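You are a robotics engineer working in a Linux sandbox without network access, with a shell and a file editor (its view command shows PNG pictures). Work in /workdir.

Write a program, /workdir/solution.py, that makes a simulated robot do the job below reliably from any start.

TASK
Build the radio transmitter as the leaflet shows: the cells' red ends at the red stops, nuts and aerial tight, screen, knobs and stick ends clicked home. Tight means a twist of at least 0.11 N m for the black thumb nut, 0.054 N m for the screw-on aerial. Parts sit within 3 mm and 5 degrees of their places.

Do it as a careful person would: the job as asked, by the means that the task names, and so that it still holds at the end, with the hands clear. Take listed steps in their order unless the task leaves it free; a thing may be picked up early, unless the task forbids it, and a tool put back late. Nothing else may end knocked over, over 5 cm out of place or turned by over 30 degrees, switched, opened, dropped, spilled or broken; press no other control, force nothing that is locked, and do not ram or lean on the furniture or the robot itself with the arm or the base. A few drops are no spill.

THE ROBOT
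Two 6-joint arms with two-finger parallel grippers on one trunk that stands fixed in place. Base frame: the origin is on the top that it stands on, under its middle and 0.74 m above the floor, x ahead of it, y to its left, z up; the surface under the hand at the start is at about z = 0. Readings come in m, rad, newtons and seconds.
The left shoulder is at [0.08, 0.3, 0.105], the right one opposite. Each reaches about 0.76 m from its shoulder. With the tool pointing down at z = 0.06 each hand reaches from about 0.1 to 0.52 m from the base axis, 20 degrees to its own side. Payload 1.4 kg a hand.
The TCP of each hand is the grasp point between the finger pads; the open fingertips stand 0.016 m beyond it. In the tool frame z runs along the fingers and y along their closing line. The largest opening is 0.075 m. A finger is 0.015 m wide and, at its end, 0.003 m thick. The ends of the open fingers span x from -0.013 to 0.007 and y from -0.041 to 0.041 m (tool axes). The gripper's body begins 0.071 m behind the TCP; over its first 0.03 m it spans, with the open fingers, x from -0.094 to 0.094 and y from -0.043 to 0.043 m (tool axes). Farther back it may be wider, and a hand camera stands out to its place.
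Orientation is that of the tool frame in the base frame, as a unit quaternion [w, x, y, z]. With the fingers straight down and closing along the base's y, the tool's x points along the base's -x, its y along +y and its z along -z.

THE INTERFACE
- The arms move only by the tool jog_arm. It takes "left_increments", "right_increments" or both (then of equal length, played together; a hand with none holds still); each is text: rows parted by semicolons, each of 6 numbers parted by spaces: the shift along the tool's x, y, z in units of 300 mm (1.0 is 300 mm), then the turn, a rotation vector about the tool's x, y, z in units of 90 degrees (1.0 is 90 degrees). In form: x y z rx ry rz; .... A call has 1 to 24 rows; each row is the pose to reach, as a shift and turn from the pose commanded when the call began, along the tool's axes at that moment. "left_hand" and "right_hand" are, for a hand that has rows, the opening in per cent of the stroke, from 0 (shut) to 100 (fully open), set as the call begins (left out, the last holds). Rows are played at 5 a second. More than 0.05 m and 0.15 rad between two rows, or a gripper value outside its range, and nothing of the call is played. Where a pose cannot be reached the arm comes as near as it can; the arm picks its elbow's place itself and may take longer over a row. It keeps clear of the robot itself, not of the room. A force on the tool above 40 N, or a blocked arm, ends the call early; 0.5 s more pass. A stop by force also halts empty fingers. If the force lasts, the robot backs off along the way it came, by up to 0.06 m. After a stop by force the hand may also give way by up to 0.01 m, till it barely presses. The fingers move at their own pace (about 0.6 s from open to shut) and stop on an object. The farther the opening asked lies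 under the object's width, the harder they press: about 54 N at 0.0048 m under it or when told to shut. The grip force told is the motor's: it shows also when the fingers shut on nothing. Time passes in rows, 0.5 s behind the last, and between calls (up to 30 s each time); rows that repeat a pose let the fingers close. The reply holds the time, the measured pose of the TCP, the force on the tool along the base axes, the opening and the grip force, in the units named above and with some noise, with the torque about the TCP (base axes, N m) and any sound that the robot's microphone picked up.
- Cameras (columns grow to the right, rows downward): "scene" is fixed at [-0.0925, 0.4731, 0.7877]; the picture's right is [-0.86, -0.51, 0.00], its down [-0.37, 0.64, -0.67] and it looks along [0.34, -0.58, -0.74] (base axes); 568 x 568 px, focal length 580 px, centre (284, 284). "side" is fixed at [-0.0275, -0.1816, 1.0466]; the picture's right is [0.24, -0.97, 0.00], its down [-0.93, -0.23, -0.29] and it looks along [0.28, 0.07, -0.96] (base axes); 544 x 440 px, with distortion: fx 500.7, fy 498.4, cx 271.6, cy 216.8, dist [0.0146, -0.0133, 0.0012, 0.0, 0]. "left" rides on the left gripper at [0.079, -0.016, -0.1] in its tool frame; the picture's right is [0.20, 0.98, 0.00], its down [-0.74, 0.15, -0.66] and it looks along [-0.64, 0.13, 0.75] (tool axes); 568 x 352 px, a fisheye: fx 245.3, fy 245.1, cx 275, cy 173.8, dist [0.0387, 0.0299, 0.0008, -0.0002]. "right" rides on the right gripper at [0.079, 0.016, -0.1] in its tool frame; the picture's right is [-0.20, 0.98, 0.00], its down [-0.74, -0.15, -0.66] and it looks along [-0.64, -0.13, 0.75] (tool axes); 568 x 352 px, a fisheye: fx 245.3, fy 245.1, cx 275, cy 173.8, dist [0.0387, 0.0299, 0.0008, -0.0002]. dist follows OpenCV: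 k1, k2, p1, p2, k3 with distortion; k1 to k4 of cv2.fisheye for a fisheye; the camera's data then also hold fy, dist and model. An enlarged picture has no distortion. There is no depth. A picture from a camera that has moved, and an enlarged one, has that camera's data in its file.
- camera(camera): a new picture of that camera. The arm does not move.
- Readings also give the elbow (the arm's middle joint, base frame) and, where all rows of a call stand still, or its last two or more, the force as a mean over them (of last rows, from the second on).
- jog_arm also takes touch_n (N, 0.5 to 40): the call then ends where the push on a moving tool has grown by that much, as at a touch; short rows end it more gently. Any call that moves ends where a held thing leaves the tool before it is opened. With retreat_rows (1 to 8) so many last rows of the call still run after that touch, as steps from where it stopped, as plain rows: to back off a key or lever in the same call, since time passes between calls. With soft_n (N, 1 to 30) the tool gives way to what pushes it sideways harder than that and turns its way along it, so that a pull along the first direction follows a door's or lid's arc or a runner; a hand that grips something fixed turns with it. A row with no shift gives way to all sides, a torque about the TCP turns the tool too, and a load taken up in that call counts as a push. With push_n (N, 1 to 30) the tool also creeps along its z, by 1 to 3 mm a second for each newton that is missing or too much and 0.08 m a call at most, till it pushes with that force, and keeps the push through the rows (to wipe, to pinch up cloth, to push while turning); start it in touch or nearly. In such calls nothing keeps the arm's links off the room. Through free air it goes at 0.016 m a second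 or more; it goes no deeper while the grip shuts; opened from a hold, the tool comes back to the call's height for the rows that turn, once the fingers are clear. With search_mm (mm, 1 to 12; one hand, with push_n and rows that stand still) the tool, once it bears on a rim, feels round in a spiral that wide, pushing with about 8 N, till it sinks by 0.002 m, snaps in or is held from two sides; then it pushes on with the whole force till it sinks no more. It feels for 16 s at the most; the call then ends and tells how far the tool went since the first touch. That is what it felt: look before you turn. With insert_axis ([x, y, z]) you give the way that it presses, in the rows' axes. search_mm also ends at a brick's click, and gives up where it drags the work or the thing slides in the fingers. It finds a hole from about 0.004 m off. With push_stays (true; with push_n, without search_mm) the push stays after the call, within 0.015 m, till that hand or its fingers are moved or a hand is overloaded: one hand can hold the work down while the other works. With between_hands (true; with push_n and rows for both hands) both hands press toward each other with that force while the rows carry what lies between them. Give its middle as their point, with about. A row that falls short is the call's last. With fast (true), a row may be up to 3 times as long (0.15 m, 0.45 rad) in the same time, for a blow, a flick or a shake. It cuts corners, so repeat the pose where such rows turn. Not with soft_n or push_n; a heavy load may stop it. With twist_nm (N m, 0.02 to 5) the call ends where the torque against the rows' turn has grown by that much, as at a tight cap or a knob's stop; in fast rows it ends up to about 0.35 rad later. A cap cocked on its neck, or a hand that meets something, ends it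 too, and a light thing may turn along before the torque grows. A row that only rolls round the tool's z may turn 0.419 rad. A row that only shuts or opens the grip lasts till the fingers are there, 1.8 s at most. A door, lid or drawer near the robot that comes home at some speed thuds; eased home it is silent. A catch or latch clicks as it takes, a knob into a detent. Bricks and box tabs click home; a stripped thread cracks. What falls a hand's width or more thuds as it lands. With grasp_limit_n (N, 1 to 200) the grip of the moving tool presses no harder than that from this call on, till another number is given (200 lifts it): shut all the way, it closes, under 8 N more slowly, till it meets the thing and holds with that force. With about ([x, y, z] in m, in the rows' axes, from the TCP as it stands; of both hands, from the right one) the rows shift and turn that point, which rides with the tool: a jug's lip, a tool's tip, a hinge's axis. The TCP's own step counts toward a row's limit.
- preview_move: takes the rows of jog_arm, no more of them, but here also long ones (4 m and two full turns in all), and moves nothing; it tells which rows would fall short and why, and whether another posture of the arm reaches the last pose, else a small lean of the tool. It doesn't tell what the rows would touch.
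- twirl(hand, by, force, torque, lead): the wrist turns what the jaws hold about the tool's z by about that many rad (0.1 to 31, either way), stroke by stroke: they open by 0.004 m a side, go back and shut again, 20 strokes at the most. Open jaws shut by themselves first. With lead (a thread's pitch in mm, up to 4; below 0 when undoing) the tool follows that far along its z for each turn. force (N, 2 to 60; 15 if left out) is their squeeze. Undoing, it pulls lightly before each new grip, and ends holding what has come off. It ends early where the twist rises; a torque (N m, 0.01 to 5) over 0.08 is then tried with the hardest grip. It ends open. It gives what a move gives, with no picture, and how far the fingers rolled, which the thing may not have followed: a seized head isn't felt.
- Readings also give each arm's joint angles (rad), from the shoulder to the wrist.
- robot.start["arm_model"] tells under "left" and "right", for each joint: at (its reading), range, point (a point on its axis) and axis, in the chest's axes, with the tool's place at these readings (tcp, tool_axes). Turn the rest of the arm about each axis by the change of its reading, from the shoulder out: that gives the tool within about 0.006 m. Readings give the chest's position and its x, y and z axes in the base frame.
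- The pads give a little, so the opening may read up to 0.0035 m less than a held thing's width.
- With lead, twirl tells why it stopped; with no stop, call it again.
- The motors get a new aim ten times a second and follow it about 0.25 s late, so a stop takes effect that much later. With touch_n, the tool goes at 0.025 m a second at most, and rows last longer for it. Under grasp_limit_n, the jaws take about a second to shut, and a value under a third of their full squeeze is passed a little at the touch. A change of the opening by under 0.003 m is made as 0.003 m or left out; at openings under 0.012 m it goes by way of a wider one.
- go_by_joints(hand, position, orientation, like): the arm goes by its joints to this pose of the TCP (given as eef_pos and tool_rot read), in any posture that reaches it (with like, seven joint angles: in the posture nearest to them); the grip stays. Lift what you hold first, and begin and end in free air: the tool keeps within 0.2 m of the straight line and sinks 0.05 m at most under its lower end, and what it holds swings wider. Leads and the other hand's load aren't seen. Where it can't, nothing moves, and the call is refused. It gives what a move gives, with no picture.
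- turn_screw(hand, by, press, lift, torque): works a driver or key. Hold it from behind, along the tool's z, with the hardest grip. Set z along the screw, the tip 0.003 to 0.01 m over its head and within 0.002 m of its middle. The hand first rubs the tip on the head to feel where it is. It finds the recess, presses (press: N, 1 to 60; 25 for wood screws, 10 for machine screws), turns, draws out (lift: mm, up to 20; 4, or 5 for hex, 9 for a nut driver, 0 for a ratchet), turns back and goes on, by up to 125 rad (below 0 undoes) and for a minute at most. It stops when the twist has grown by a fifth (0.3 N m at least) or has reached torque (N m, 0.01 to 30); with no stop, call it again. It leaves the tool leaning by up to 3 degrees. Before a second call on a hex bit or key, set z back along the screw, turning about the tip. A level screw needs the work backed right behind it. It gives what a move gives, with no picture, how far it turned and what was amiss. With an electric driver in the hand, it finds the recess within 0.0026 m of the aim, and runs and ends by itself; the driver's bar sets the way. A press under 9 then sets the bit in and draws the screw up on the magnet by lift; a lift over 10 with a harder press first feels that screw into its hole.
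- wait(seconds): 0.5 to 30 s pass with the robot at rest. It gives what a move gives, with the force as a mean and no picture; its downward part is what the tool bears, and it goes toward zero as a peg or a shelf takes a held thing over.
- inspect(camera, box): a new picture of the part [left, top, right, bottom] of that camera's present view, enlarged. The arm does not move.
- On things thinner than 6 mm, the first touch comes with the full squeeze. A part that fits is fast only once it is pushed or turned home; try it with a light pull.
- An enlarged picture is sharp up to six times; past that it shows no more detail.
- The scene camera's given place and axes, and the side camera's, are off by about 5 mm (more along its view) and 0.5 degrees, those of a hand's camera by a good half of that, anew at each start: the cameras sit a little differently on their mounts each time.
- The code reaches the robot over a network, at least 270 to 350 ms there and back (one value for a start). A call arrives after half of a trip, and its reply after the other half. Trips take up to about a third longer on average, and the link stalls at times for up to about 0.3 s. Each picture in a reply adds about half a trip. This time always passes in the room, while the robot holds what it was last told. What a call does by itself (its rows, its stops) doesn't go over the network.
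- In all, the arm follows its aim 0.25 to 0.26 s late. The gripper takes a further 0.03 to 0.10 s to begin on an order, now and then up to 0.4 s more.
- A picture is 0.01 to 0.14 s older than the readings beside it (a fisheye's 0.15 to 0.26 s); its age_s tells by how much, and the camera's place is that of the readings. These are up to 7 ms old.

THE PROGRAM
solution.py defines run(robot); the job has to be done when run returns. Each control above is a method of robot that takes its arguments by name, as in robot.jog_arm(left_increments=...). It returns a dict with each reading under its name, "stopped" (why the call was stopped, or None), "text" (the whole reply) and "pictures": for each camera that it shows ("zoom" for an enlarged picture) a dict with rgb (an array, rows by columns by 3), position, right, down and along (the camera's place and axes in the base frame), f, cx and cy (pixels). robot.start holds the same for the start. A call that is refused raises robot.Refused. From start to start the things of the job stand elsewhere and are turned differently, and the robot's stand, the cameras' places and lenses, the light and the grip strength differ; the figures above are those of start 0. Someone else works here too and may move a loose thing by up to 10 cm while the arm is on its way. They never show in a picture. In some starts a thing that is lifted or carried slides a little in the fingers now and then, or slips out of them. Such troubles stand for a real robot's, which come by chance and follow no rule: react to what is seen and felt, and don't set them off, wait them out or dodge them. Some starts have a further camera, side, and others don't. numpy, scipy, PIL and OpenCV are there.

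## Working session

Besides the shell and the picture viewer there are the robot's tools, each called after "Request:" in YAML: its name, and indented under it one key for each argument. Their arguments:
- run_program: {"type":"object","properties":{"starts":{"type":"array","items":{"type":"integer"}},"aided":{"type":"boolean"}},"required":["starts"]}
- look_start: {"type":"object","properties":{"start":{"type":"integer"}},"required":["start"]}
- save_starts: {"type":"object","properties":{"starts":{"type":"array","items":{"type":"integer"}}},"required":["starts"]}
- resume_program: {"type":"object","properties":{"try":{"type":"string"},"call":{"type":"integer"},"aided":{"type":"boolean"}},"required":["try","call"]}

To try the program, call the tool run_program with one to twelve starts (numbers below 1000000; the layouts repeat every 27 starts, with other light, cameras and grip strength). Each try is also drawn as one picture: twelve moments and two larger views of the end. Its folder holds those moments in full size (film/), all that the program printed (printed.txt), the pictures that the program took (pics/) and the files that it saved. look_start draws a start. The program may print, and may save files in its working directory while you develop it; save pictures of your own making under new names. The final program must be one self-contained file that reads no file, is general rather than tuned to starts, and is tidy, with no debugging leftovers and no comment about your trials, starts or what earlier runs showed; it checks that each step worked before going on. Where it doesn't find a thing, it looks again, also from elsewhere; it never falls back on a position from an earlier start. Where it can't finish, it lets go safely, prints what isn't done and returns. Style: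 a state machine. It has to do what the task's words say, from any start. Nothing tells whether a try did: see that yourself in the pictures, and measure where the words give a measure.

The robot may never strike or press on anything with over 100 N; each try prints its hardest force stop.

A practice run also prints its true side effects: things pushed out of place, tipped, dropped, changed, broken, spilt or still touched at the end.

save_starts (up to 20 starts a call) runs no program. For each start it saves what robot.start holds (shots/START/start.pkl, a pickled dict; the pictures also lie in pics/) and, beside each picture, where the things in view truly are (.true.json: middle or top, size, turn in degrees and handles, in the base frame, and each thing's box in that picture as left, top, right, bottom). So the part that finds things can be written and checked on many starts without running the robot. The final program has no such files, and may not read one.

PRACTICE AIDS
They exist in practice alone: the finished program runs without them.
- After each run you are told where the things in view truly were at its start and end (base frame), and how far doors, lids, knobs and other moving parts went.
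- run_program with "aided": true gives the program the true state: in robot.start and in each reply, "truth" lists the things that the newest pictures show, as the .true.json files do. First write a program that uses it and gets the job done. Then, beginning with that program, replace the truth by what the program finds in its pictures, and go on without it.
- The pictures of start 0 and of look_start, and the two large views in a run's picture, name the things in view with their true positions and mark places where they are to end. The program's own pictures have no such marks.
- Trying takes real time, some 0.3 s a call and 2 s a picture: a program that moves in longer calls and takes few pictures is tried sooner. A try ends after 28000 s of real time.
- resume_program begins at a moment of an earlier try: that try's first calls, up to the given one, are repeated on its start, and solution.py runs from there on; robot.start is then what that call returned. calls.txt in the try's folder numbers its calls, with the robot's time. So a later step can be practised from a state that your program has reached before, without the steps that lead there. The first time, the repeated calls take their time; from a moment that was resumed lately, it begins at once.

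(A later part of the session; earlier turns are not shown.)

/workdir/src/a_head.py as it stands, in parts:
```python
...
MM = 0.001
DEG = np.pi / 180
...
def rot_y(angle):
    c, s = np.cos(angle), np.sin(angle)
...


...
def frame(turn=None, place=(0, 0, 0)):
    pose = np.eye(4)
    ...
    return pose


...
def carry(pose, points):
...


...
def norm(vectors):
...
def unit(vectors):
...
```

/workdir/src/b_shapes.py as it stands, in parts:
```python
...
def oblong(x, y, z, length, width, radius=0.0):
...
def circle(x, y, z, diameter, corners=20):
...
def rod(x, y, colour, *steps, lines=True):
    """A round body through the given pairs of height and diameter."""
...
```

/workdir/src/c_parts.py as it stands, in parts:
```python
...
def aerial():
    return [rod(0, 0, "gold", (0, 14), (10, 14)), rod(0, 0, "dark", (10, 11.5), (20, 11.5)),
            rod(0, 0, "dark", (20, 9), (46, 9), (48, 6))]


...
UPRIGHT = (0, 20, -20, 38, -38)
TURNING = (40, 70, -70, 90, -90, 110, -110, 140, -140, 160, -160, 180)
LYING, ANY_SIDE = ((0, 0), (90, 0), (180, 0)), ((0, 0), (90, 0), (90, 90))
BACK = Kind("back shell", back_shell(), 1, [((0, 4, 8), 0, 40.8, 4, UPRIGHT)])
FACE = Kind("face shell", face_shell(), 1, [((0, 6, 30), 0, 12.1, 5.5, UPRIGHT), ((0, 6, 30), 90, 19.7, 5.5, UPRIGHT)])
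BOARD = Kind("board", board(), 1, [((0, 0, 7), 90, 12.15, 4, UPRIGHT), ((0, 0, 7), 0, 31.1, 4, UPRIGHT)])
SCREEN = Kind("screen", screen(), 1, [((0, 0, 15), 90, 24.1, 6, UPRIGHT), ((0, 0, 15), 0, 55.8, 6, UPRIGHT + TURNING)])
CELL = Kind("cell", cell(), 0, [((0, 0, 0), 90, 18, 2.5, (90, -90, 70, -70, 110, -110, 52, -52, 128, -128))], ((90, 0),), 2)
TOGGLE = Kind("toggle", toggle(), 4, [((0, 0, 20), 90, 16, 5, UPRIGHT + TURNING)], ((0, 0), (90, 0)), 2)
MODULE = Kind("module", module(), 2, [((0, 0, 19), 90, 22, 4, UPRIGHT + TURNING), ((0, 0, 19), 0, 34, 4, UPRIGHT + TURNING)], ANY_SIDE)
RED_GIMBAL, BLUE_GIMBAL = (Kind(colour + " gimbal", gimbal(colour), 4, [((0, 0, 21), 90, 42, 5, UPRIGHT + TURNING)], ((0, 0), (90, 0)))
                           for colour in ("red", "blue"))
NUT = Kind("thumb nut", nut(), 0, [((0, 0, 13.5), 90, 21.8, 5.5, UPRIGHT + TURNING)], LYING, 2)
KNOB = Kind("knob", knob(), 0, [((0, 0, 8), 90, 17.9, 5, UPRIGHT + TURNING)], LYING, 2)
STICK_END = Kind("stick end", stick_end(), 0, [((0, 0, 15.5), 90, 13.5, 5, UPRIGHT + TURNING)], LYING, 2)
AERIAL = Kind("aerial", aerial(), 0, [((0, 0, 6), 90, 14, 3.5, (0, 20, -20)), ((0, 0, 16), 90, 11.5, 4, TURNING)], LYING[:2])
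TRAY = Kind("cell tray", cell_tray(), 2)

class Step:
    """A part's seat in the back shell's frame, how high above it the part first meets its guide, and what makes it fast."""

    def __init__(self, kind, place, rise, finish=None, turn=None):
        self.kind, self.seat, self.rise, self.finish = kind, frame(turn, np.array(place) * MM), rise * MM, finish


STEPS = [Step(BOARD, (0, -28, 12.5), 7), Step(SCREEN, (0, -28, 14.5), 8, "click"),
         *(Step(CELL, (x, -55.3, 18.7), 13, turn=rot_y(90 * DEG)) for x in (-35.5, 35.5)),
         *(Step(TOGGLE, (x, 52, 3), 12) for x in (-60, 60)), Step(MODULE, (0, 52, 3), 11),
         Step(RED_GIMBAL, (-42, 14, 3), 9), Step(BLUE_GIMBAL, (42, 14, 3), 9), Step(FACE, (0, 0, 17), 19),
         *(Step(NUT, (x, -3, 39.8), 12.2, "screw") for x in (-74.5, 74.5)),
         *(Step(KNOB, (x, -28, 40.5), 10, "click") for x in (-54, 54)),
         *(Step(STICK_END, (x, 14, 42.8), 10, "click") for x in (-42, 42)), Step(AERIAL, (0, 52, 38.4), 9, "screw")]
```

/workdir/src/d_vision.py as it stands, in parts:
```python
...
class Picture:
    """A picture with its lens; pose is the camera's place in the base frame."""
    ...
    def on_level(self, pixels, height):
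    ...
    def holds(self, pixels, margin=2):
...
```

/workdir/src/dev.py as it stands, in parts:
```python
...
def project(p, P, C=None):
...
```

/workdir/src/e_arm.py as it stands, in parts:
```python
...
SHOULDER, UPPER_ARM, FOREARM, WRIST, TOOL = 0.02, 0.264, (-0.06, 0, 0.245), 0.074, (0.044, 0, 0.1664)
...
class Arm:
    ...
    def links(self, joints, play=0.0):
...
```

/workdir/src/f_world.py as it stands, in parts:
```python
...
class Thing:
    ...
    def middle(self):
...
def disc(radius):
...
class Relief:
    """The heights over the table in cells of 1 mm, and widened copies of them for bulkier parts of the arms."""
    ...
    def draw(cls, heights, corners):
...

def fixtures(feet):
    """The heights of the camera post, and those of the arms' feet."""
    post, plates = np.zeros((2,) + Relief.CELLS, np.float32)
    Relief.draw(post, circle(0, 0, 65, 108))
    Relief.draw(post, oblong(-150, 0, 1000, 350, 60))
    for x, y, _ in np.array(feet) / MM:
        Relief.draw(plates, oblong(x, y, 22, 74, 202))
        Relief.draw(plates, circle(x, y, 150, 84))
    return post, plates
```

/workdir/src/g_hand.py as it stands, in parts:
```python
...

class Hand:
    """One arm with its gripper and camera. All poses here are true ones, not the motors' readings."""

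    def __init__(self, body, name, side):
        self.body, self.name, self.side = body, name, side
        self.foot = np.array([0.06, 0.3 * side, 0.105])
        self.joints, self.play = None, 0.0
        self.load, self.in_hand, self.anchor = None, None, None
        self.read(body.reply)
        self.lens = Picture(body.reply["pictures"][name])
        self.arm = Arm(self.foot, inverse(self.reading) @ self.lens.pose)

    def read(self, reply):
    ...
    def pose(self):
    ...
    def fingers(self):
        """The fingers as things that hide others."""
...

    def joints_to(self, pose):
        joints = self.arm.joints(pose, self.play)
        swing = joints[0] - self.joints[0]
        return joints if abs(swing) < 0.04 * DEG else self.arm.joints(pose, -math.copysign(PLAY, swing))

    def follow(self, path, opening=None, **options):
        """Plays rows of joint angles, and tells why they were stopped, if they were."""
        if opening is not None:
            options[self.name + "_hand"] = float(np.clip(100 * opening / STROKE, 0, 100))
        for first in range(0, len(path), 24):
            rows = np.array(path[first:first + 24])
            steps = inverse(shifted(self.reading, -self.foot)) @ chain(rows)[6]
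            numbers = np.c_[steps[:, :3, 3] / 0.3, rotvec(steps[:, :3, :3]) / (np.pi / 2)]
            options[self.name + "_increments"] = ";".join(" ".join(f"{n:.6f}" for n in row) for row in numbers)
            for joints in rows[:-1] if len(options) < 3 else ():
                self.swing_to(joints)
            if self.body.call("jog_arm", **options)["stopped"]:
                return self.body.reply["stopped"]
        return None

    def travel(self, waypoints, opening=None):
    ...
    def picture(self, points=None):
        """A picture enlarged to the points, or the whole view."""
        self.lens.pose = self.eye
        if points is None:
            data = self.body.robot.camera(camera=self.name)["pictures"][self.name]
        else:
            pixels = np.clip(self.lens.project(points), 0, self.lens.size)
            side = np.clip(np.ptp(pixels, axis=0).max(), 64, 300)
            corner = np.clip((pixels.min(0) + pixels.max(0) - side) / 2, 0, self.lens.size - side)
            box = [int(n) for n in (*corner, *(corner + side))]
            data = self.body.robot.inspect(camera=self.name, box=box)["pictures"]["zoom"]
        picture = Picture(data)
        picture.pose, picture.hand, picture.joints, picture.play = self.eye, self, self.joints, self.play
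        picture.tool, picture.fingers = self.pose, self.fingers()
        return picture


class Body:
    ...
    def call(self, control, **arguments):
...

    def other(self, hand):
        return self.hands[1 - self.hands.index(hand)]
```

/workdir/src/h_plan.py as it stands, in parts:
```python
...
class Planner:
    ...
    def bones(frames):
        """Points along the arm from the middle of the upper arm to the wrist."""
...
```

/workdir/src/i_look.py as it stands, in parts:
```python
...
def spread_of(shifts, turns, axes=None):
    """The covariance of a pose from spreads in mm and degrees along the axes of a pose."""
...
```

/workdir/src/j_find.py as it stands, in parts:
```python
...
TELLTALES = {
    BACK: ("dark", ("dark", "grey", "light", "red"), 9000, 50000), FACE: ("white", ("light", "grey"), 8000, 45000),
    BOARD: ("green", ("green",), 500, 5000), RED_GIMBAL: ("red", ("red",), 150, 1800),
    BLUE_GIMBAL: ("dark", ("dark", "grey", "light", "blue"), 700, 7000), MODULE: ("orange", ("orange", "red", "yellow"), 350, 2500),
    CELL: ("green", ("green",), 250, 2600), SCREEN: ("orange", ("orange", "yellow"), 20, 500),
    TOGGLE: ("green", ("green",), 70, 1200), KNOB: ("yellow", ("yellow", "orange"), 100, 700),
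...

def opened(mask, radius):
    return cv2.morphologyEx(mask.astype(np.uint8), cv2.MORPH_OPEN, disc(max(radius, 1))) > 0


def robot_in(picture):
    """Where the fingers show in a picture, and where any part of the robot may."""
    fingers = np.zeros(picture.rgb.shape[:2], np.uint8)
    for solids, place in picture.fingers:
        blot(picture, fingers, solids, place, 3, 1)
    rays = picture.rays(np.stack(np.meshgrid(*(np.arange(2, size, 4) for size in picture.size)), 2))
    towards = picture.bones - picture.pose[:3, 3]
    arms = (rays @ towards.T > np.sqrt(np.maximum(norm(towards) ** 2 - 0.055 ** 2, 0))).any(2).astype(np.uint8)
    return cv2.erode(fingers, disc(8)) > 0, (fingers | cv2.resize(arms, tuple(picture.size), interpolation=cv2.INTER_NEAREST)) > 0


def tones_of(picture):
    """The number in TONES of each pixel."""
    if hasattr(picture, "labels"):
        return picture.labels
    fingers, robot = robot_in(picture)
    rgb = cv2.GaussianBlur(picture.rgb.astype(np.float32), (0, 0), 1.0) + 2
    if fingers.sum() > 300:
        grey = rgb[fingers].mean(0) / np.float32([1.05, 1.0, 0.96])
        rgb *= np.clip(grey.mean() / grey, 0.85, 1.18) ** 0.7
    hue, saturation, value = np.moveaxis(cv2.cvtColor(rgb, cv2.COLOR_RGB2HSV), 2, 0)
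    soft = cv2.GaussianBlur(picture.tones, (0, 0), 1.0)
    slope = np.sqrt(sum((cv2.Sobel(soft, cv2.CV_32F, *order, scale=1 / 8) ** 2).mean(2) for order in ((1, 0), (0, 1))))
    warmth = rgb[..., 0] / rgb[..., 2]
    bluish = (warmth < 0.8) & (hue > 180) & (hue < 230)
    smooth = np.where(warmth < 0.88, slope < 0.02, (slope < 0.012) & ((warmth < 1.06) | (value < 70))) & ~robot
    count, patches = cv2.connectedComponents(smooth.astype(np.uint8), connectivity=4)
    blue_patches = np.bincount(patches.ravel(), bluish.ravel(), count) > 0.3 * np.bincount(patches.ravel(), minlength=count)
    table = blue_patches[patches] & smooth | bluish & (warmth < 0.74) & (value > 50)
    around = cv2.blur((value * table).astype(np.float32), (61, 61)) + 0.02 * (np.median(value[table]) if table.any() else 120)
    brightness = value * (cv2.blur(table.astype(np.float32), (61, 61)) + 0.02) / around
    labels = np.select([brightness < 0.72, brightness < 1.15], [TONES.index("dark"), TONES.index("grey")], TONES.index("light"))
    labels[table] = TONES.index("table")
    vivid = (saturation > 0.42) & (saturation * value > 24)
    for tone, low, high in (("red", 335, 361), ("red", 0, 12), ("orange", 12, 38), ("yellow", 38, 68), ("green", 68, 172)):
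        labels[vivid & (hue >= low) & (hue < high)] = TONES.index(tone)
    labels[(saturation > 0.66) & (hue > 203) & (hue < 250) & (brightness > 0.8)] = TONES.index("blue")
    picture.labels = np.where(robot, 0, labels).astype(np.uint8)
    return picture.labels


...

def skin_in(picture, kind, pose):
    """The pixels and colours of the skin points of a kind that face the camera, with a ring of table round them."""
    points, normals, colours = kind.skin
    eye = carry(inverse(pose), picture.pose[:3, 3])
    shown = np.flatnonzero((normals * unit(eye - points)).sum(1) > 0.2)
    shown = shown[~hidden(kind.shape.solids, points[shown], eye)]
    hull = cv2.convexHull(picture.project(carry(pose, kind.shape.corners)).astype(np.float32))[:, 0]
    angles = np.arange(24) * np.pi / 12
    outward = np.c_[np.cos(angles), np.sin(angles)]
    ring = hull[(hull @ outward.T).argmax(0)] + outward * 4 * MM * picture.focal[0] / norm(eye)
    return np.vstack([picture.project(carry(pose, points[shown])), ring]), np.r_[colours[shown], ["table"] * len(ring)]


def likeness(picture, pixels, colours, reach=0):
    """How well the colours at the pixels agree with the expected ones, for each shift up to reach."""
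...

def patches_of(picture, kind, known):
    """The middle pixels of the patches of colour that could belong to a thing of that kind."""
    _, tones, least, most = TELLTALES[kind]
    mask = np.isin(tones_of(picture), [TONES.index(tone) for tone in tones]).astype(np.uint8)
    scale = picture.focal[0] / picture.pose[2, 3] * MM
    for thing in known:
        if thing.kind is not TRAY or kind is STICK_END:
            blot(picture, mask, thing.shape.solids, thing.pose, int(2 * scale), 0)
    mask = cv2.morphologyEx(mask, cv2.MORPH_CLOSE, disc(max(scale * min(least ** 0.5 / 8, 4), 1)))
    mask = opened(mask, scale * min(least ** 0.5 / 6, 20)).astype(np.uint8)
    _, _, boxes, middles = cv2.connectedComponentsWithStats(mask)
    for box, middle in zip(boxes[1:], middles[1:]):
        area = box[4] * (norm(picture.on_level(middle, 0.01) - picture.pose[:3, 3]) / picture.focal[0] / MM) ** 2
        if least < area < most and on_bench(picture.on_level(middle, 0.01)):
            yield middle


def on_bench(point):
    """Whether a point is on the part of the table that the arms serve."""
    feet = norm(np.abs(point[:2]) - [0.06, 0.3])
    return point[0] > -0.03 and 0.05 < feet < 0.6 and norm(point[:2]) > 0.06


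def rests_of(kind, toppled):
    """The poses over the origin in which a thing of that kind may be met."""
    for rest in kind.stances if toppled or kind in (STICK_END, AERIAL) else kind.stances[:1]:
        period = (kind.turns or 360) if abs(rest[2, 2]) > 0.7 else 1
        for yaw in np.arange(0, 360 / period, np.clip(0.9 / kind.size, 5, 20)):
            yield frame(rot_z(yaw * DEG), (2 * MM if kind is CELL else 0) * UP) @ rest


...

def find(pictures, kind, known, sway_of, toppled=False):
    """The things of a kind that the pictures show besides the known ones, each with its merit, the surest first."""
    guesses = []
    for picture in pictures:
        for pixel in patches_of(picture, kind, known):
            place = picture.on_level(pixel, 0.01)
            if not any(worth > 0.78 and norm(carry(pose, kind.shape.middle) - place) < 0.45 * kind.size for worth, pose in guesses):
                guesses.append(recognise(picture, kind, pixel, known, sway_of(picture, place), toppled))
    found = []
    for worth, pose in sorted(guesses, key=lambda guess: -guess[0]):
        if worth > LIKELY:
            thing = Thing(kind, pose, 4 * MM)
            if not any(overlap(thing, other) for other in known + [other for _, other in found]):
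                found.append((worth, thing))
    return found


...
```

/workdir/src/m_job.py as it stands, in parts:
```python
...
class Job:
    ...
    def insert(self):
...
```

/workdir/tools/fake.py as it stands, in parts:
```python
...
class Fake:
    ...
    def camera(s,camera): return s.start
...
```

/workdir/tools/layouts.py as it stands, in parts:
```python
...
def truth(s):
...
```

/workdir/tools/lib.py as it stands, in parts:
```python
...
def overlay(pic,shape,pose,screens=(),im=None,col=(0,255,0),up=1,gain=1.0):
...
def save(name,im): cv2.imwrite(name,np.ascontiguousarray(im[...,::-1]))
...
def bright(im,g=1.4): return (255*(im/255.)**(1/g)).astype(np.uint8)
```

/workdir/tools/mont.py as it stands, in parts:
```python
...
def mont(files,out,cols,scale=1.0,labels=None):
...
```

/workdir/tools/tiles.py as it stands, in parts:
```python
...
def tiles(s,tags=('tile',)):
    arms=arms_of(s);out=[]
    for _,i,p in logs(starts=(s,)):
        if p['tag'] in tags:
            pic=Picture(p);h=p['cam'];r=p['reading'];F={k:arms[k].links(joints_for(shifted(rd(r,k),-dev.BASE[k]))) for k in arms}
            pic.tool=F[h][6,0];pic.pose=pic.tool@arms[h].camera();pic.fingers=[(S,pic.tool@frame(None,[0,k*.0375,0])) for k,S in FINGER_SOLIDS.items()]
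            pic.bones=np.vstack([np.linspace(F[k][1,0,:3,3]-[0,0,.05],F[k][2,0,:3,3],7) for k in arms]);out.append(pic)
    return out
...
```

View /workdir/view/a.png

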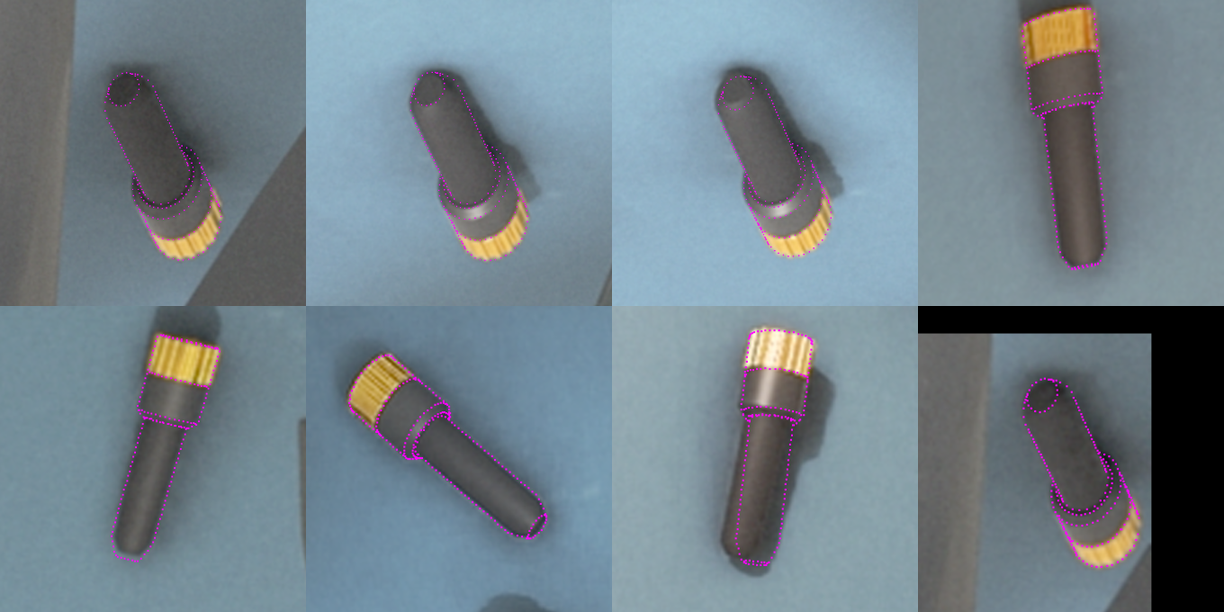

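```bash
cd /workdir; cp -r src /tmp/src_ctx3; python - <<'E'
def sub(f,a,b,n=1):
    s=open(f).read(); assert s.count(a)>=1,(f,a); open(f,'w').write(s.replace(a,b) if n==0 else s.replace(a,b,n))
f='src/c_parts.py'
sub(f,'''    return [rod(0, 0, "gold", (0, 14), (10, 14)), rod(0, 0, "dark", (10, 11.5), (20, 11.5)),
            rod(0, 0, "dark", (20, 9), (46, 9), (48, 6))]''','''    return [rod(0, 0, "gold", (0, 15.6), (9.3, 15.6)), rod(0, 0, "dark", (9.3, 15.2), (18.6, 15.2), (20.1, 12.4)),
            rod(0, 0, "dark", (20.1, 10.7), (51, 10.7), (55.4, 6.4))]''')
sub(f,'[((0, 0, 6), 90, 14, 3.5, (0, 20, -20)), ((0, 0, 16), 90, 11.5, 4, TURNING)], LYING[:2])','[((0, 0, 13), 90, 15.3, 5, UPRIGHT + TURNING)], ((0, 0), (93, 0)))')
s=open(f).read();a=s.index('class Step:')
s=s[:a]+'''class Step:
    """A part's seat in the back shell's frame, and how high above it the part first meets its guide.

    on is the step whose part carries that guide, if the shell doesn't; push (N) or twist (N m) makes the part fast.
    """

    def __init__(self, kind, place, rise, on=None, push=0, twist=0, turn=None):
        self.kind, self.seat, self.rise = kind, frame(turn, np.array(place) * MM), rise * MM
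        self.on, self.push, self.twist = on, push, twist


BOARD_STEP, MODULE_STEP, FACE_STEP = Step(BOARD, (0, -28, 12.5), 7), Step(MODULE, (0, 52, 3), 11), Step(FACE, (0, 0, 17), 19)
GIMBAL_STEPS = [Step(RED_GIMBAL, (-42, 14, 3), 9), Step(BLUE_GIMBAL, (42, 14, 3), 9)]
STEPS = [BOARD_STEP, Step(SCREEN, (0, -28, 14.5), 8, BOARD_STEP, push=25),
         *(Step(CELL, (x, -55.3, 18.7), 13, turn=rot_y(90 * DEG)) for x in (-35.5, 35.5)),
         *(Step(TOGGLE, (x, 52, 3), 12) for x in (-60, 60)), MODULE_STEP, *GIMBAL_STEPS, FACE_STEP,
         *(Step(NUT, (x, -3, 39.8), 12.2, twist=0.16) for x in (-74.5, 74.5)),
         *(Step(KNOB, (x, -28, 40.5), 10, BOARD_STEP, push=25) for x in (-54, 54)),
         *(Step(STICK_END, (x, 14, 42.8), 10, gimbal, push=25) for x, gimbal in zip((-42, 42), GIMBAL_STEPS)),
         Step(AERIAL, (0, 52, 39.8), 7.5, MODULE_STEP, twist=0.085)]
'''
open(f,'w').write(s)
sub('src/b_shapes.py','eye)]\n\n\n    def skin','eye)]\n\n    def skin')

f='src/f_world.py'
s=open(f).read();a=s.index('def fixtures')
s=s[:a]+'''def opened(mask, radius):
    return cv2.morphologyEx(mask.astype(np.uint8), cv2.MORPH_OPEN, disc(max(radius, 1))) > 0


def widened(mask, radius):
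    return cv2.dilate(mask.astype(np.uint8), disc(radius)) > 0


class Chart:
    """What is known of the table and the room round it, in cells of 4 mm."""

    PITCH, UNSEEN, FRONT = 4 * MM, 70 * MM, 0.47

    def __init__(self, feet, wall):
        self.post, self.plates = np.zeros((2,) + Relief.CELLS, np.float32)
        Relief.draw(self.post, circle(0, 0, 65, 108))
        Relief.draw(self.post, oblong(-150, 0, 1000, 350, 60))
        for x, y, _ in np.array(feet) / MM:
            Relief.draw(self.plates, oblong(x, y, 22, 74, 202))
            Relief.draw(self.plates, circle(x, y, 150, 84))
        self.fixed = (self.post + self.plates)[::4, ::4] > 0
        self.x, self.y = np.indices(self.fixed.shape) * self.PITCH + Relief.CORNER[:, None, None]
        self.points = np.stack([self.x, self.y, 0 * self.x], 2)
        reach = np.min([norm(self.points[..., :2] - foot[:2]) for foot in feet], 0)
        self.bench = (self.x > 0) & (self.y < 0.63) & (reach < 0.58) & ~self.fixed
        self.bare, self.blocked, self.wall = np.zeros_like(self.fixed), np.zeros_like(self.fixed), wall
        self.update([])

    def cell(self, point):
        return tuple(np.clip(np.rint((point[:2] - Relief.CORNER) / self.PITCH), 0, np.array(self.x.shape) - 1).astype(int))

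    def add(self, picture, table, shown):
        """Notes where a picture shows the table, and gives the cells of which it shows the whole surroundings."""
        pixels = picture.project(self.points)
        inside = picture.holds(pixels) & (unit(picture.pose[:3, 3] - self.points)[..., 2] > 0.4)
        u, v = np.moveaxis(np.clip(np.rint(pixels), 0, picture.size - 1).astype(int), 2, 0)
        self.bare |= opened(inside & table[v, u], 2)
        return ~widened(~(inside & shown[v, u] | self.fixed), 6)

    def update(self, things):
        """Takes each wide area that is neither bare nor explained for a wall, or for the leaflet that leans away."""
        covered = np.zeros(Relief.CELLS, np.float32)
        for thing in things:
            Relief.draw(covered, carry(thing.pose, thing.shape.corners))
        free = self.bare | self.fixed | (covered[::4, ::4] > 0)
        self.blocked = widened(opened(~free, 11), 3) & ~free
        self.wall = min([self.wall, *self.y[0, self.bare.sum(0) > 25] + 0.01])
        foot = np.maximum.accumulate(np.where(self.blocked & (self.x > self.FRONT), 0, self.x), 0)
        heights = np.where(self.blocked, np.minimum(self.UNSEEN + 4 * (self.x - foot), 0.3), 0)
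        heights[(self.y < self.wall) | self.blocked & (self.x > 0.68)] = Relief.TALL
        self.room = np.maximum(np.kron(heights.astype(np.float32), np.ones((4, 4), np.float32)), self.post)

    def relief(self, things, blanket=0.0):
        return Relief(np.maximum(self.room, np.float32(blanket)), self.plates, things)
'''
open(f,'w').write(s)

f='src/g_hand.py'
sub(f,'''class Hand:
''','''class Slip(Exception):
    """The load has left the fingers."""


class Hand:
''')
sub(f,'''        self.load, self.in_hand, self.anchor = None, None, None
''','''        self.load, self.in_hand, self.anchor, self.grip = None, None, None, None
        self.cast = np.ones(3, np.float32)
''')
sub(f,'''    def joints_to(self''','''    def bones(self, whole=True):
        """Points along the middle of the arm up to its elbow, or of the whole arm and its hand."""
        frames = self.arm.links(self.joints)[:, 0]
        shoulder, elbow, wrist = frames[1:4, :3, 3]
        corners = [shoulder * [1, 1, 0.4], shoulder, elbow]
        if whole:
            corners += [carry(frames[2], [FOREARM[0], 0, 0.06]), wrist, *carry(frames[6], np.array([
                [-44, 0, -150], [55, 0, -105], [-50, 0, -70], [-20, 0, -30]]) * MM)]
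        return np.vstack([np.linspace(start, end, 6) for start, end in zip(corners, corners[1:])])

    def joints_to(self''')
sub(f,'''            if self.body.call("jog_arm", **options)["stopped"]:
                return self.body.reply["stopped"]
        return None
''','''            stopped = self.body.call("jog_arm", **options)["stopped"]
            if self.load and self.opening < self.grip.width - 6 * MM:
                raise Slip
            if stopped:
                return stopped
        return None
''')
sub(f,'''        picture.tool, picture.fingers = self.pose, self.fingers()
''','''        picture.tool, picture.fingers, picture.cast = self.pose, self.fingers(), self.cast
        picture.bones = np.vstack([self.bones(False), self.body.other(self).bones()])
''')
sub(f,'''    def other(self''','''    def overview(self, camera):
        """A picture from one of the fixed cameras."""
        picture = Picture(self.robot.camera(camera=camera)["pictures"][camera])
        picture.hand, picture.fingers, picture.cast = None, [], np.ones(3, np.float32)
        picture.bones = np.vstack([hand.bones() for hand in self.hands])
        return picture

    def other(self''')

f='src/j_find.py'
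sub(f,'''def opened(mask, radius):
    return cv2.morphologyEx(mask.astype(np.uint8), cv2.MORPH_OPEN, disc(max(radius, 1))) > 0


''','')
sub(f,'''    rgb = cv2.GaussianBlur(picture.rgb.astype(np.float32), (0, 0), 1.0) + 2
    if fingers.sum() > 300:
        grey = rgb[fingers].mean(0) / np.float32([1.05, 1.0, 0.96])
        rgb *= np.clip(grey.mean() / grey, 0.85, 1.18) ** 0.7
''','''    rgb = cv2.GaussianBlur(picture.rgb.astype(np.float32), (0, 0), 1.0) + 2
    if fingers.sum() > 300:
        grey = rgb[fingers].mean(0) / np.float32([1.05, 1.0, 0.96])
        picture.cast[:] = np.clip(grey.mean() / grey, 0.85, 1.18) ** 0.7
    rgb *= picture.cast
''')
sub(f,'def patches_of(picture, kind, known):','def patches_of(picture, kind, known, chart):')
sub(f,'''        area = box[4] * (norm(picture.on_level(middle, 0.01) - picture.pose[:3, 3]) / picture.focal[0] / MM) ** 2
        if least < area < most and on_bench(picture.on_level(middle, 0.01)):
            yield middle
''','''        place = picture.on_level(middle, 0.01)
        area = box[4] * (norm(place - picture.pose[:3, 3]) / picture.focal[0] / MM) ** 2
        if least < area < most and chart.bench[chart.cell(place)] and (kind.size > 0.2 or not chart.blocked[chart.cell(place)]):
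            yield middle
''')
s=open(f).read();a=s.index('def on_bench');b=s.index('def rests_of');open(f,'w').write(s[:a]+s[b:])
sub(f,'def find(pictures, kind, known, sway_of, toppled=False):','def find(pictures, kind, known, chart, sway_of, toppled=False):')
sub(f,'patches_of(picture, kind, known):\n            place','patches_of(picture, kind, known, chart):\n            place')
sub(f,'''    scale = picture.focal[0] / picture.pose[2, 3] * MM
''','''    scale = picture.focal[0] / picture.pose[2, 3] * MM * max(-picture.pose[2, 2], 0.7)
''')
sub('tools/tiles.py',"out.append(pic)","pic.cast=np.ones(3,np.float32);out.append(pic)")
E
cat > tools/findtest.py <<'E'
from tiles import *
from layouts import truth
for s in map(int,sys.argv[1:]):
    T=tiles(s);known=[];tr=truth(s);t0=time.time();ch=Chart(list(dev.BASE.values()),-.42)
    for p in T: ch.add(p,tones_of(p)==1,tones_of(p)>0)
    for kind in TELLTALES:
        ch.update(known)
        t1=time.time();F=find(T,kind,known,ch,lambda p,x:spread_of([2,2,1.5],[.4,.4,.4]))
        def near(t):
            c=min(tr,key=lambda c:norm(np.array(c['centre'])-t.middle));d=norm(np.array(c['centre'])-t.middle)*1e3
            return f"{c['name'].split()[-1]}:{d:.0f}" if d<25 else str(t.middle[:2].round(2))
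        print(s,kind.name,'%.1fs'%(time.time()-t1),*['%.2f %s'%(w,near(t)) for w,t in F],sep=' | ');known+=[t for w,t in F[:kind.count]]
    ch.update(known);R=ch.relief(known);im=np.dstack([np.clip(R.fine[::2,::2]*900,0,255),np.kron(ch.bare*90,np.ones((2,2))),np.kron(ch.bench*90,np.ones((2,2)))]).astype(np.uint8)
    save(f'/workdir/view/m{s}.png',im[::-1,::-1][:480]);print('wall',ch.wall)
E
cd tools; export OMP_NUM_THREADS=1 OPENBLAS_NUM_THREADS=1; (python findtest.py 0 3 > /tmp/a.txt & python findtest.py 8 13 > /tmp/b.txt; wait); cat /tmp/a.txt /tmp/b.txt; python -c "
from lib import *
mont([cv2.imread(f'/workdir/view/m{s}.png')[...,::-1] for s in (0,3,8,13)],'/workdir/view/a.png',2,.7)"
```

```text
0 | back shell | 4.7s | 0.83 shell:5
0 | face shell | 2.6s | 0.87 shell:7 | 0.58 [ 0.59 -0.21] | 0.56 [ 0.6  -0.02]
0 | board | 1.5s | 0.84 board:9
0 | red gimbal | 0.5s | 0.82 gimbal:5
0 | blue gimbal | 3.3s | 0.73 gimbal:5 | 0.57 screen:16 | 0.57 [0.26 0.05]
0 | module | 0.6s | 0.84 module:11
0 | cell | 0.4s | 0.87 cell:5 | 0.63 unit:19 | 0.60 cell:9
0 | screen | 0.8s | 0.84 screen:5
0 | toggle | 0.4s | 0.85 unit:11
0 | knob | 0.3s | 0.87 knob:11 | 0.76 [ 0.26 -0.26] | 0.55 [ 0.41 -0.39]
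0 | aerial | 0.5s | 0.94 [ 0.39 -0.37]
0 | cell tray | 0.2s | 0.64 [ 0.27 -0.17]
0 | thumb nut | 0.8s | 0.87 nut:9 | 0.83 nut:11 | 0.69 [0.27 0.04] | 0.68 [ 0.39 -0.12] | 0.62 end:11 | 0.62 [0.22 0.04] | 0.62 end:9 | 0.61 [ 0.15 -0.01]
0 | stick end | 2.8s | 0.92 end:13 | 0.78 end:10 | 0.69 [ 0.25 -0.2 ] | 0.66 [0.46 0.08] | 0.66 [0.46 0.07] | 0.60 [0.19 0.16] | 0.60 [ 0.01 -0.07] | 0.59 [0.27 0.06] | 0.59 [ 0.02 -0.05] | 0.59 [ 0.14 -0.36] | 0.56 [0.28 0.04] | 0.55 [ 0.25 -0.65]
wall -0.634
3 | back shell | 4.4s | 0.86 shell:8
3 | face shell | 0.8s | 0.86 shell:11
3 | board | 1.5s | 0.84 board:12
3 | red gimbal | 0.6s
3 | blue gimbal | 3.2s | 0.88 gimbal:11 | 0.60 screen:18 | 0.56 [ 0.46 -0.23]
3 | module | 1.1s | 0.85 module:5 | 0.61 [ 0.47 -0.01] | 0.56 knob:15
3 | cell | 0.6s | 0.93 cell:5 | 0.82 cell:4 | 0.69 [ 0.41 -0.14]
3 | screen | 0.6s | 0.83 screen:7
3 | toggle | 0.4s | 0.82 unit:7 | 0.74 unit:3
3 | knob | 0.2s | 0.87 [ 0.48 -0.02] | 0.79 knob:7
3 | aerial | 0.2s | 0.92 [ 0.44 -0.25]
3 | cell tray | 0.3s | 0.76 [ 0.22 -0.09]
3 | thumb nut | 0.7s | 0.91 nut:6 | 0.90 nut:8 | 0.64 [0.29 0.12] | 0.64 [0.25 0.06] | 0.63 end:8 | 0.61 [0.3  0.29]
3 | stick end | 2.0s | 0.79 [0.54 0.24] | 0.75 end:3 | 0.68 [ 0.23 -0.07] | 0.67 [0.53 0.02] | 0.66 [ 0.04 -0.03] | 0.58 knob:20 | 0.56 [0.17 0.  ]
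wall -0.526
8 | back shell | 4.3s | 0.81 shell:4
8 | face shell | 0.9s | 0.88 shell:5 | 0.56 [0.6  0.03]
8 | board | 1.7s | 0.83 board:6
8 | red gimbal | 0.8s | 0.82 gimbal:5
8 | blue gimbal | 3.7s | 0.76 gimbal:7 | 0.59 screen:19 | 0.58 [0.31 0.14]
8 | module | 0.9s | 0.80 module:3
8 | cell | 0.3s | 0.81 cell:4 | 0.79 cell:3
8 | screen | 0.8s | 0.79 screen:4
8 | toggle | 0.3s | 0.84 unit:3 | 0.82 unit:2
8 | knob | 0.2s | 0.86 knob:1 | 0.81 [0.48 0.01]
8 | aerial | 0.6s | 0.87 [ 0.46 -0.08]
8 | cell tray | 0.6s
8 | thumb nut | 1.0s | 0.91 nut:2 | 0.87 nut:4 | 0.68 [ 0.54 -0.07] | 0.67 end:6 | 0.64 nut:19 | 0.62 [0.43 0.16] | 0.61 [ 0.18 -0.09] | 0.57 [0.31 0.13] | 0.56 [0.27 0.11]
8 | stick end | 1.7s | 0.90 end:4 | 0.67 [0.23 0.06] | 0.62 [0.42 0.12] | 0.58 [0.34 0.14] | 0.57 [ 0.04 -0.03] | 0.57 [ 0.18 -0.08]
wall -0.42199999999999993
13 | back shell | 3.6s | 0.64 shell:10
13 | face shell | 1.9s | 0.90 shell:8
13 | board | 1.1s | 0.79 board:8
13 | red gimbal | 0.9s | 0.82 gimbal:9
13 | blue gimbal | 2.4s | 0.61 screen:15 | 0.61 gimbal:8 | 0.58 [ 0.19 -0.22]
13 | module | 0.5s | 0.86 module:6
13 | cell | 0.5s | 0.94 cell:6 | 0.87 cell:4 | 0.62 unit:24 | 0.56 [ 0.23 -0.56]
13 | screen | 2.3s | 0.57 [0.26 0.53]
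13 | toggle | 0.2s | 0.82 unit:4 | 0.80 unit:6
13 | knob | 0.2s | 0.90 knob:5 | 0.86 [ 0.36 -0.38]
13 | aerial | 0.4s | 0.95 [ 0.43 -0.59]
13 | cell tray | 0.3s
13 | thumb nut | 0.8s | 0.96 nut:5 | 0.88 nut:4 | 0.69 [ 0.29 -0.17] | 0.64 gimbal:24 | 0.61 [ 0.27 -0.1 ] | 0.60 [ 0.4  -0.18] | 0.58 [ 0.19 -0.23]
13 | stick end | 1.6s | 0.92 end:3 | 0.68 [ 0.54 -0.42] | 0.66 gimbal:20 | 0.66 [ 0.28 -0.19] | 0.63 [ 0.54 -0.4 ] | 0.59 [ 0.38 -0.18] | 0.57 [0.5  0.08]
wall -0.8140000000000001
```

View /workdir/view/a.png

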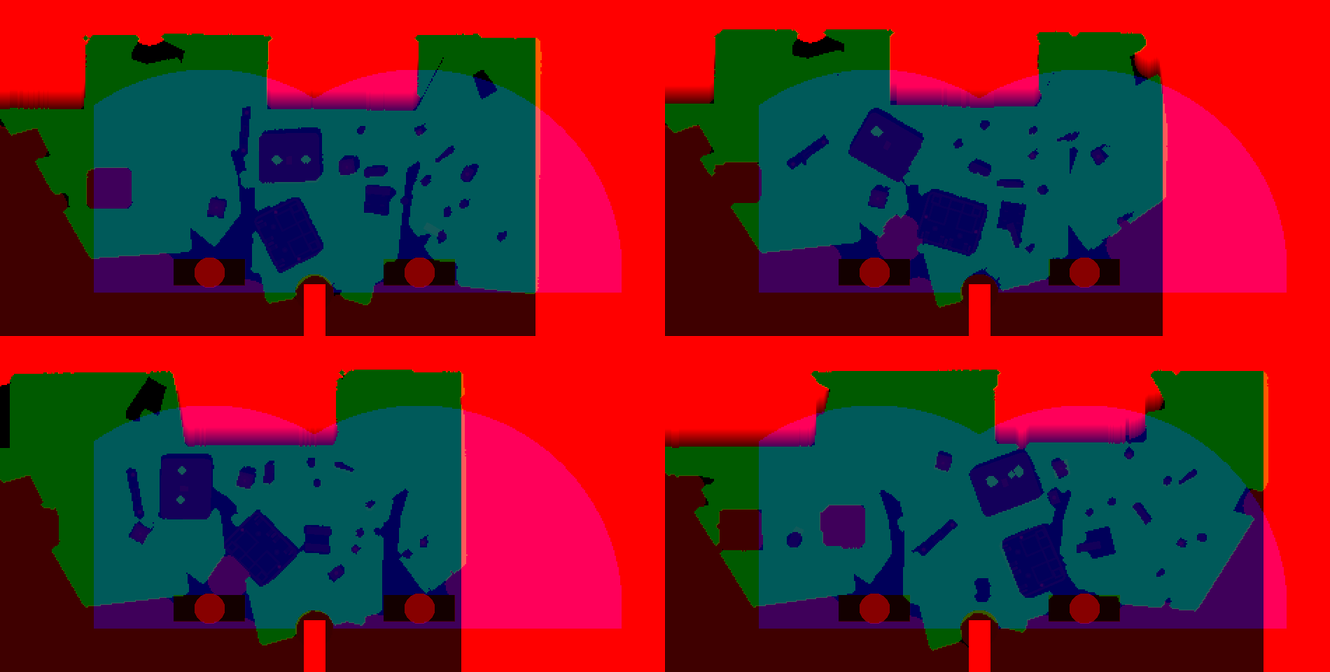

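```bash
cd /workdir/tools; export OMP_NUM_THREADS=1 OPENBLAS_NUM_THREADS=1; python -c "
from lib import *
ims=[]
for s in (13,0,3,8,5,17,20,23):
    st=pickle.load(open(f'/workdir/shots/{s}/start.pkl','rb'));p=st['pictures'];ims.append(cv2.resize(bright(p['side' if 'side' in p else 'scene']['rgb'],1.2),(400,330)));print(s,list(p))
mont(ims,'/workdir/view/a.png',4,.9)"
```

```text
13 ['scene', 'right', 'left', 'side']
0 ['scene', 'right', 'left', 'side']
3 ['scene', 'right', 'left', 'side']
8 ['scene', 'right', 'left', 'side']
5 ['scene', 'right', 'left', 'side']
17 ['scene', 'right', 'left', 'side']
20 ['scene', 'right', 'left', 'side']
23 ['scene', 'right', 'left', 'side']
```

View /workdir/view/a.png

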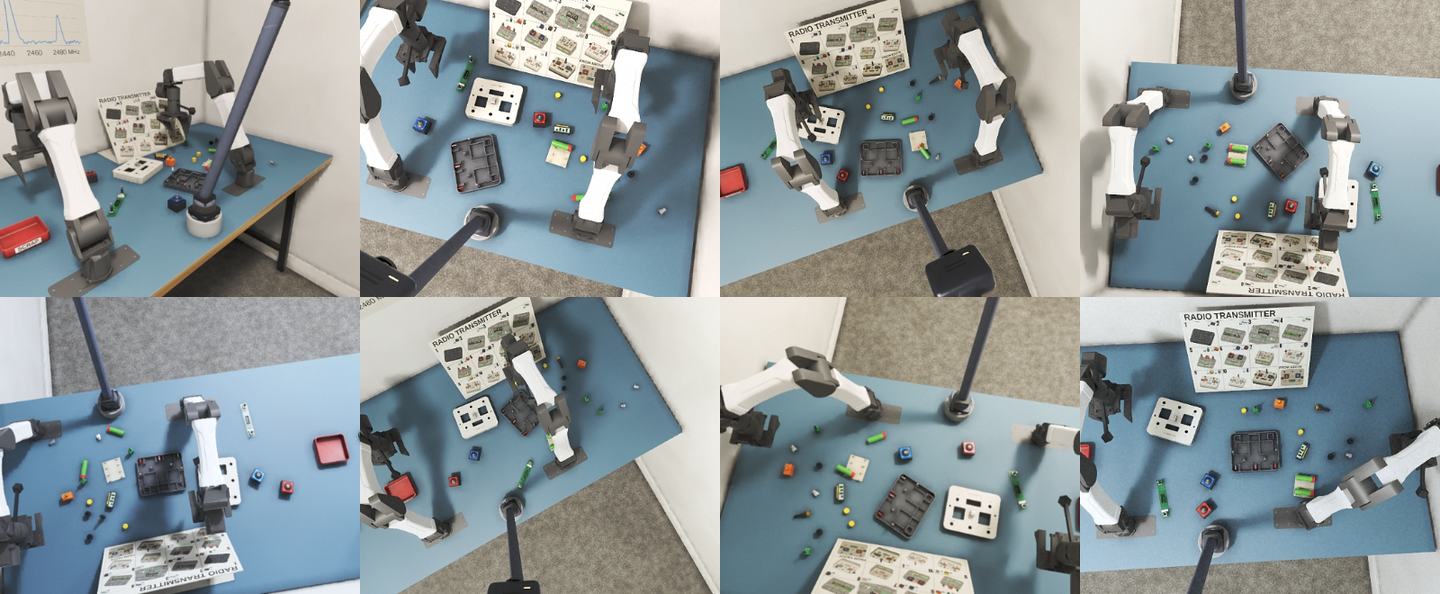

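```bash
cd /workdir/tools; export OMP_NUM_THREADS=1 OPENBLAS_NUM_THREADS=1; cat > /tmp/v.py <<'E'
import sys; sys.path.insert(0,'/workdir/tools')
import lib
from tiles import *
from layouts import truth
rec={}
old=lib.merit
def m(picture,kind,fit):
    px,col=skin_in(picture,kind,fit.pose);r=col=='table'
    w=old(picture,kind,fit);rec[id(fit.pose)]=(fit,fit.score,float(likeness(picture,px[~r],col[~r])[0].max()),float(likeness(picture,px[r],col[r])[0].max()),picture);return w
lib.merit=m
ims=[]
for s in map(int,sys.argv[1:]):
    T=tiles(s);known=[];tr=truth(s);ch=Chart(list(dev.BASE.values()),-.42)
    for p in T: ch.add(p,tones_of(p)==1,tones_of(p)>0)
    for kind in TELLTALES:
        ch.update(known);F=find(T,kind,known,ch,lambda p,x:spread_of([2,2,1.5],[.4,.4,.4]))
        for w,t in F:
            f,e,b,r,p=rec[id(t.pose)]
            if w>.62 and (kind in(NUT,STICK_END,TRAY,BLUE_GIMBAL,BACK) or w<.77):
                c=p.project(t.middle);R=p.focal[0]/norm(t.middle-p.pose[:3,3])*max(kind.size*.6,.025)
                im=cv2.warpAffine(overlay(p,t.shape,t.pose,p.fingers,gain=1.5,col=(255,0,255),up=2),np.array([[4*R/160,0,2*(c[0]-R)],[0,4*R/160,2*(c[1]-R)]]),(160,160),flags=cv2.WARP_INVERSE_MAP|cv2.INTER_LINEAR)
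                cv2.putText(im,'%s %.0f'%(kind.name[:9],w*100),(2,14),0,.5,(255,255,0),1);cv2.putText(im,'e%.0f b%.0f r%.0f'%(e*100,b*100,r*100),(2,154),0,.5,(255,255,0),1);ims.append(im)
        known+=[t for w,t in F[:kind.count] if w>.7]
pickle.dump(ims,open(f'/tmp/i{sys.argv[1]}.pkl','wb'))
E
(python /tmp/v.py 0 3 & python /tmp/v.py 8 13; wait); python -c "
from lib import *
mont(pickle.load(open('/tmp/i0.pkl','rb'))+pickle.load(open('/tmp/i8.pkl','rb')),'/workdir/view/a.png',10,1)"
```

```text
(no output)
```

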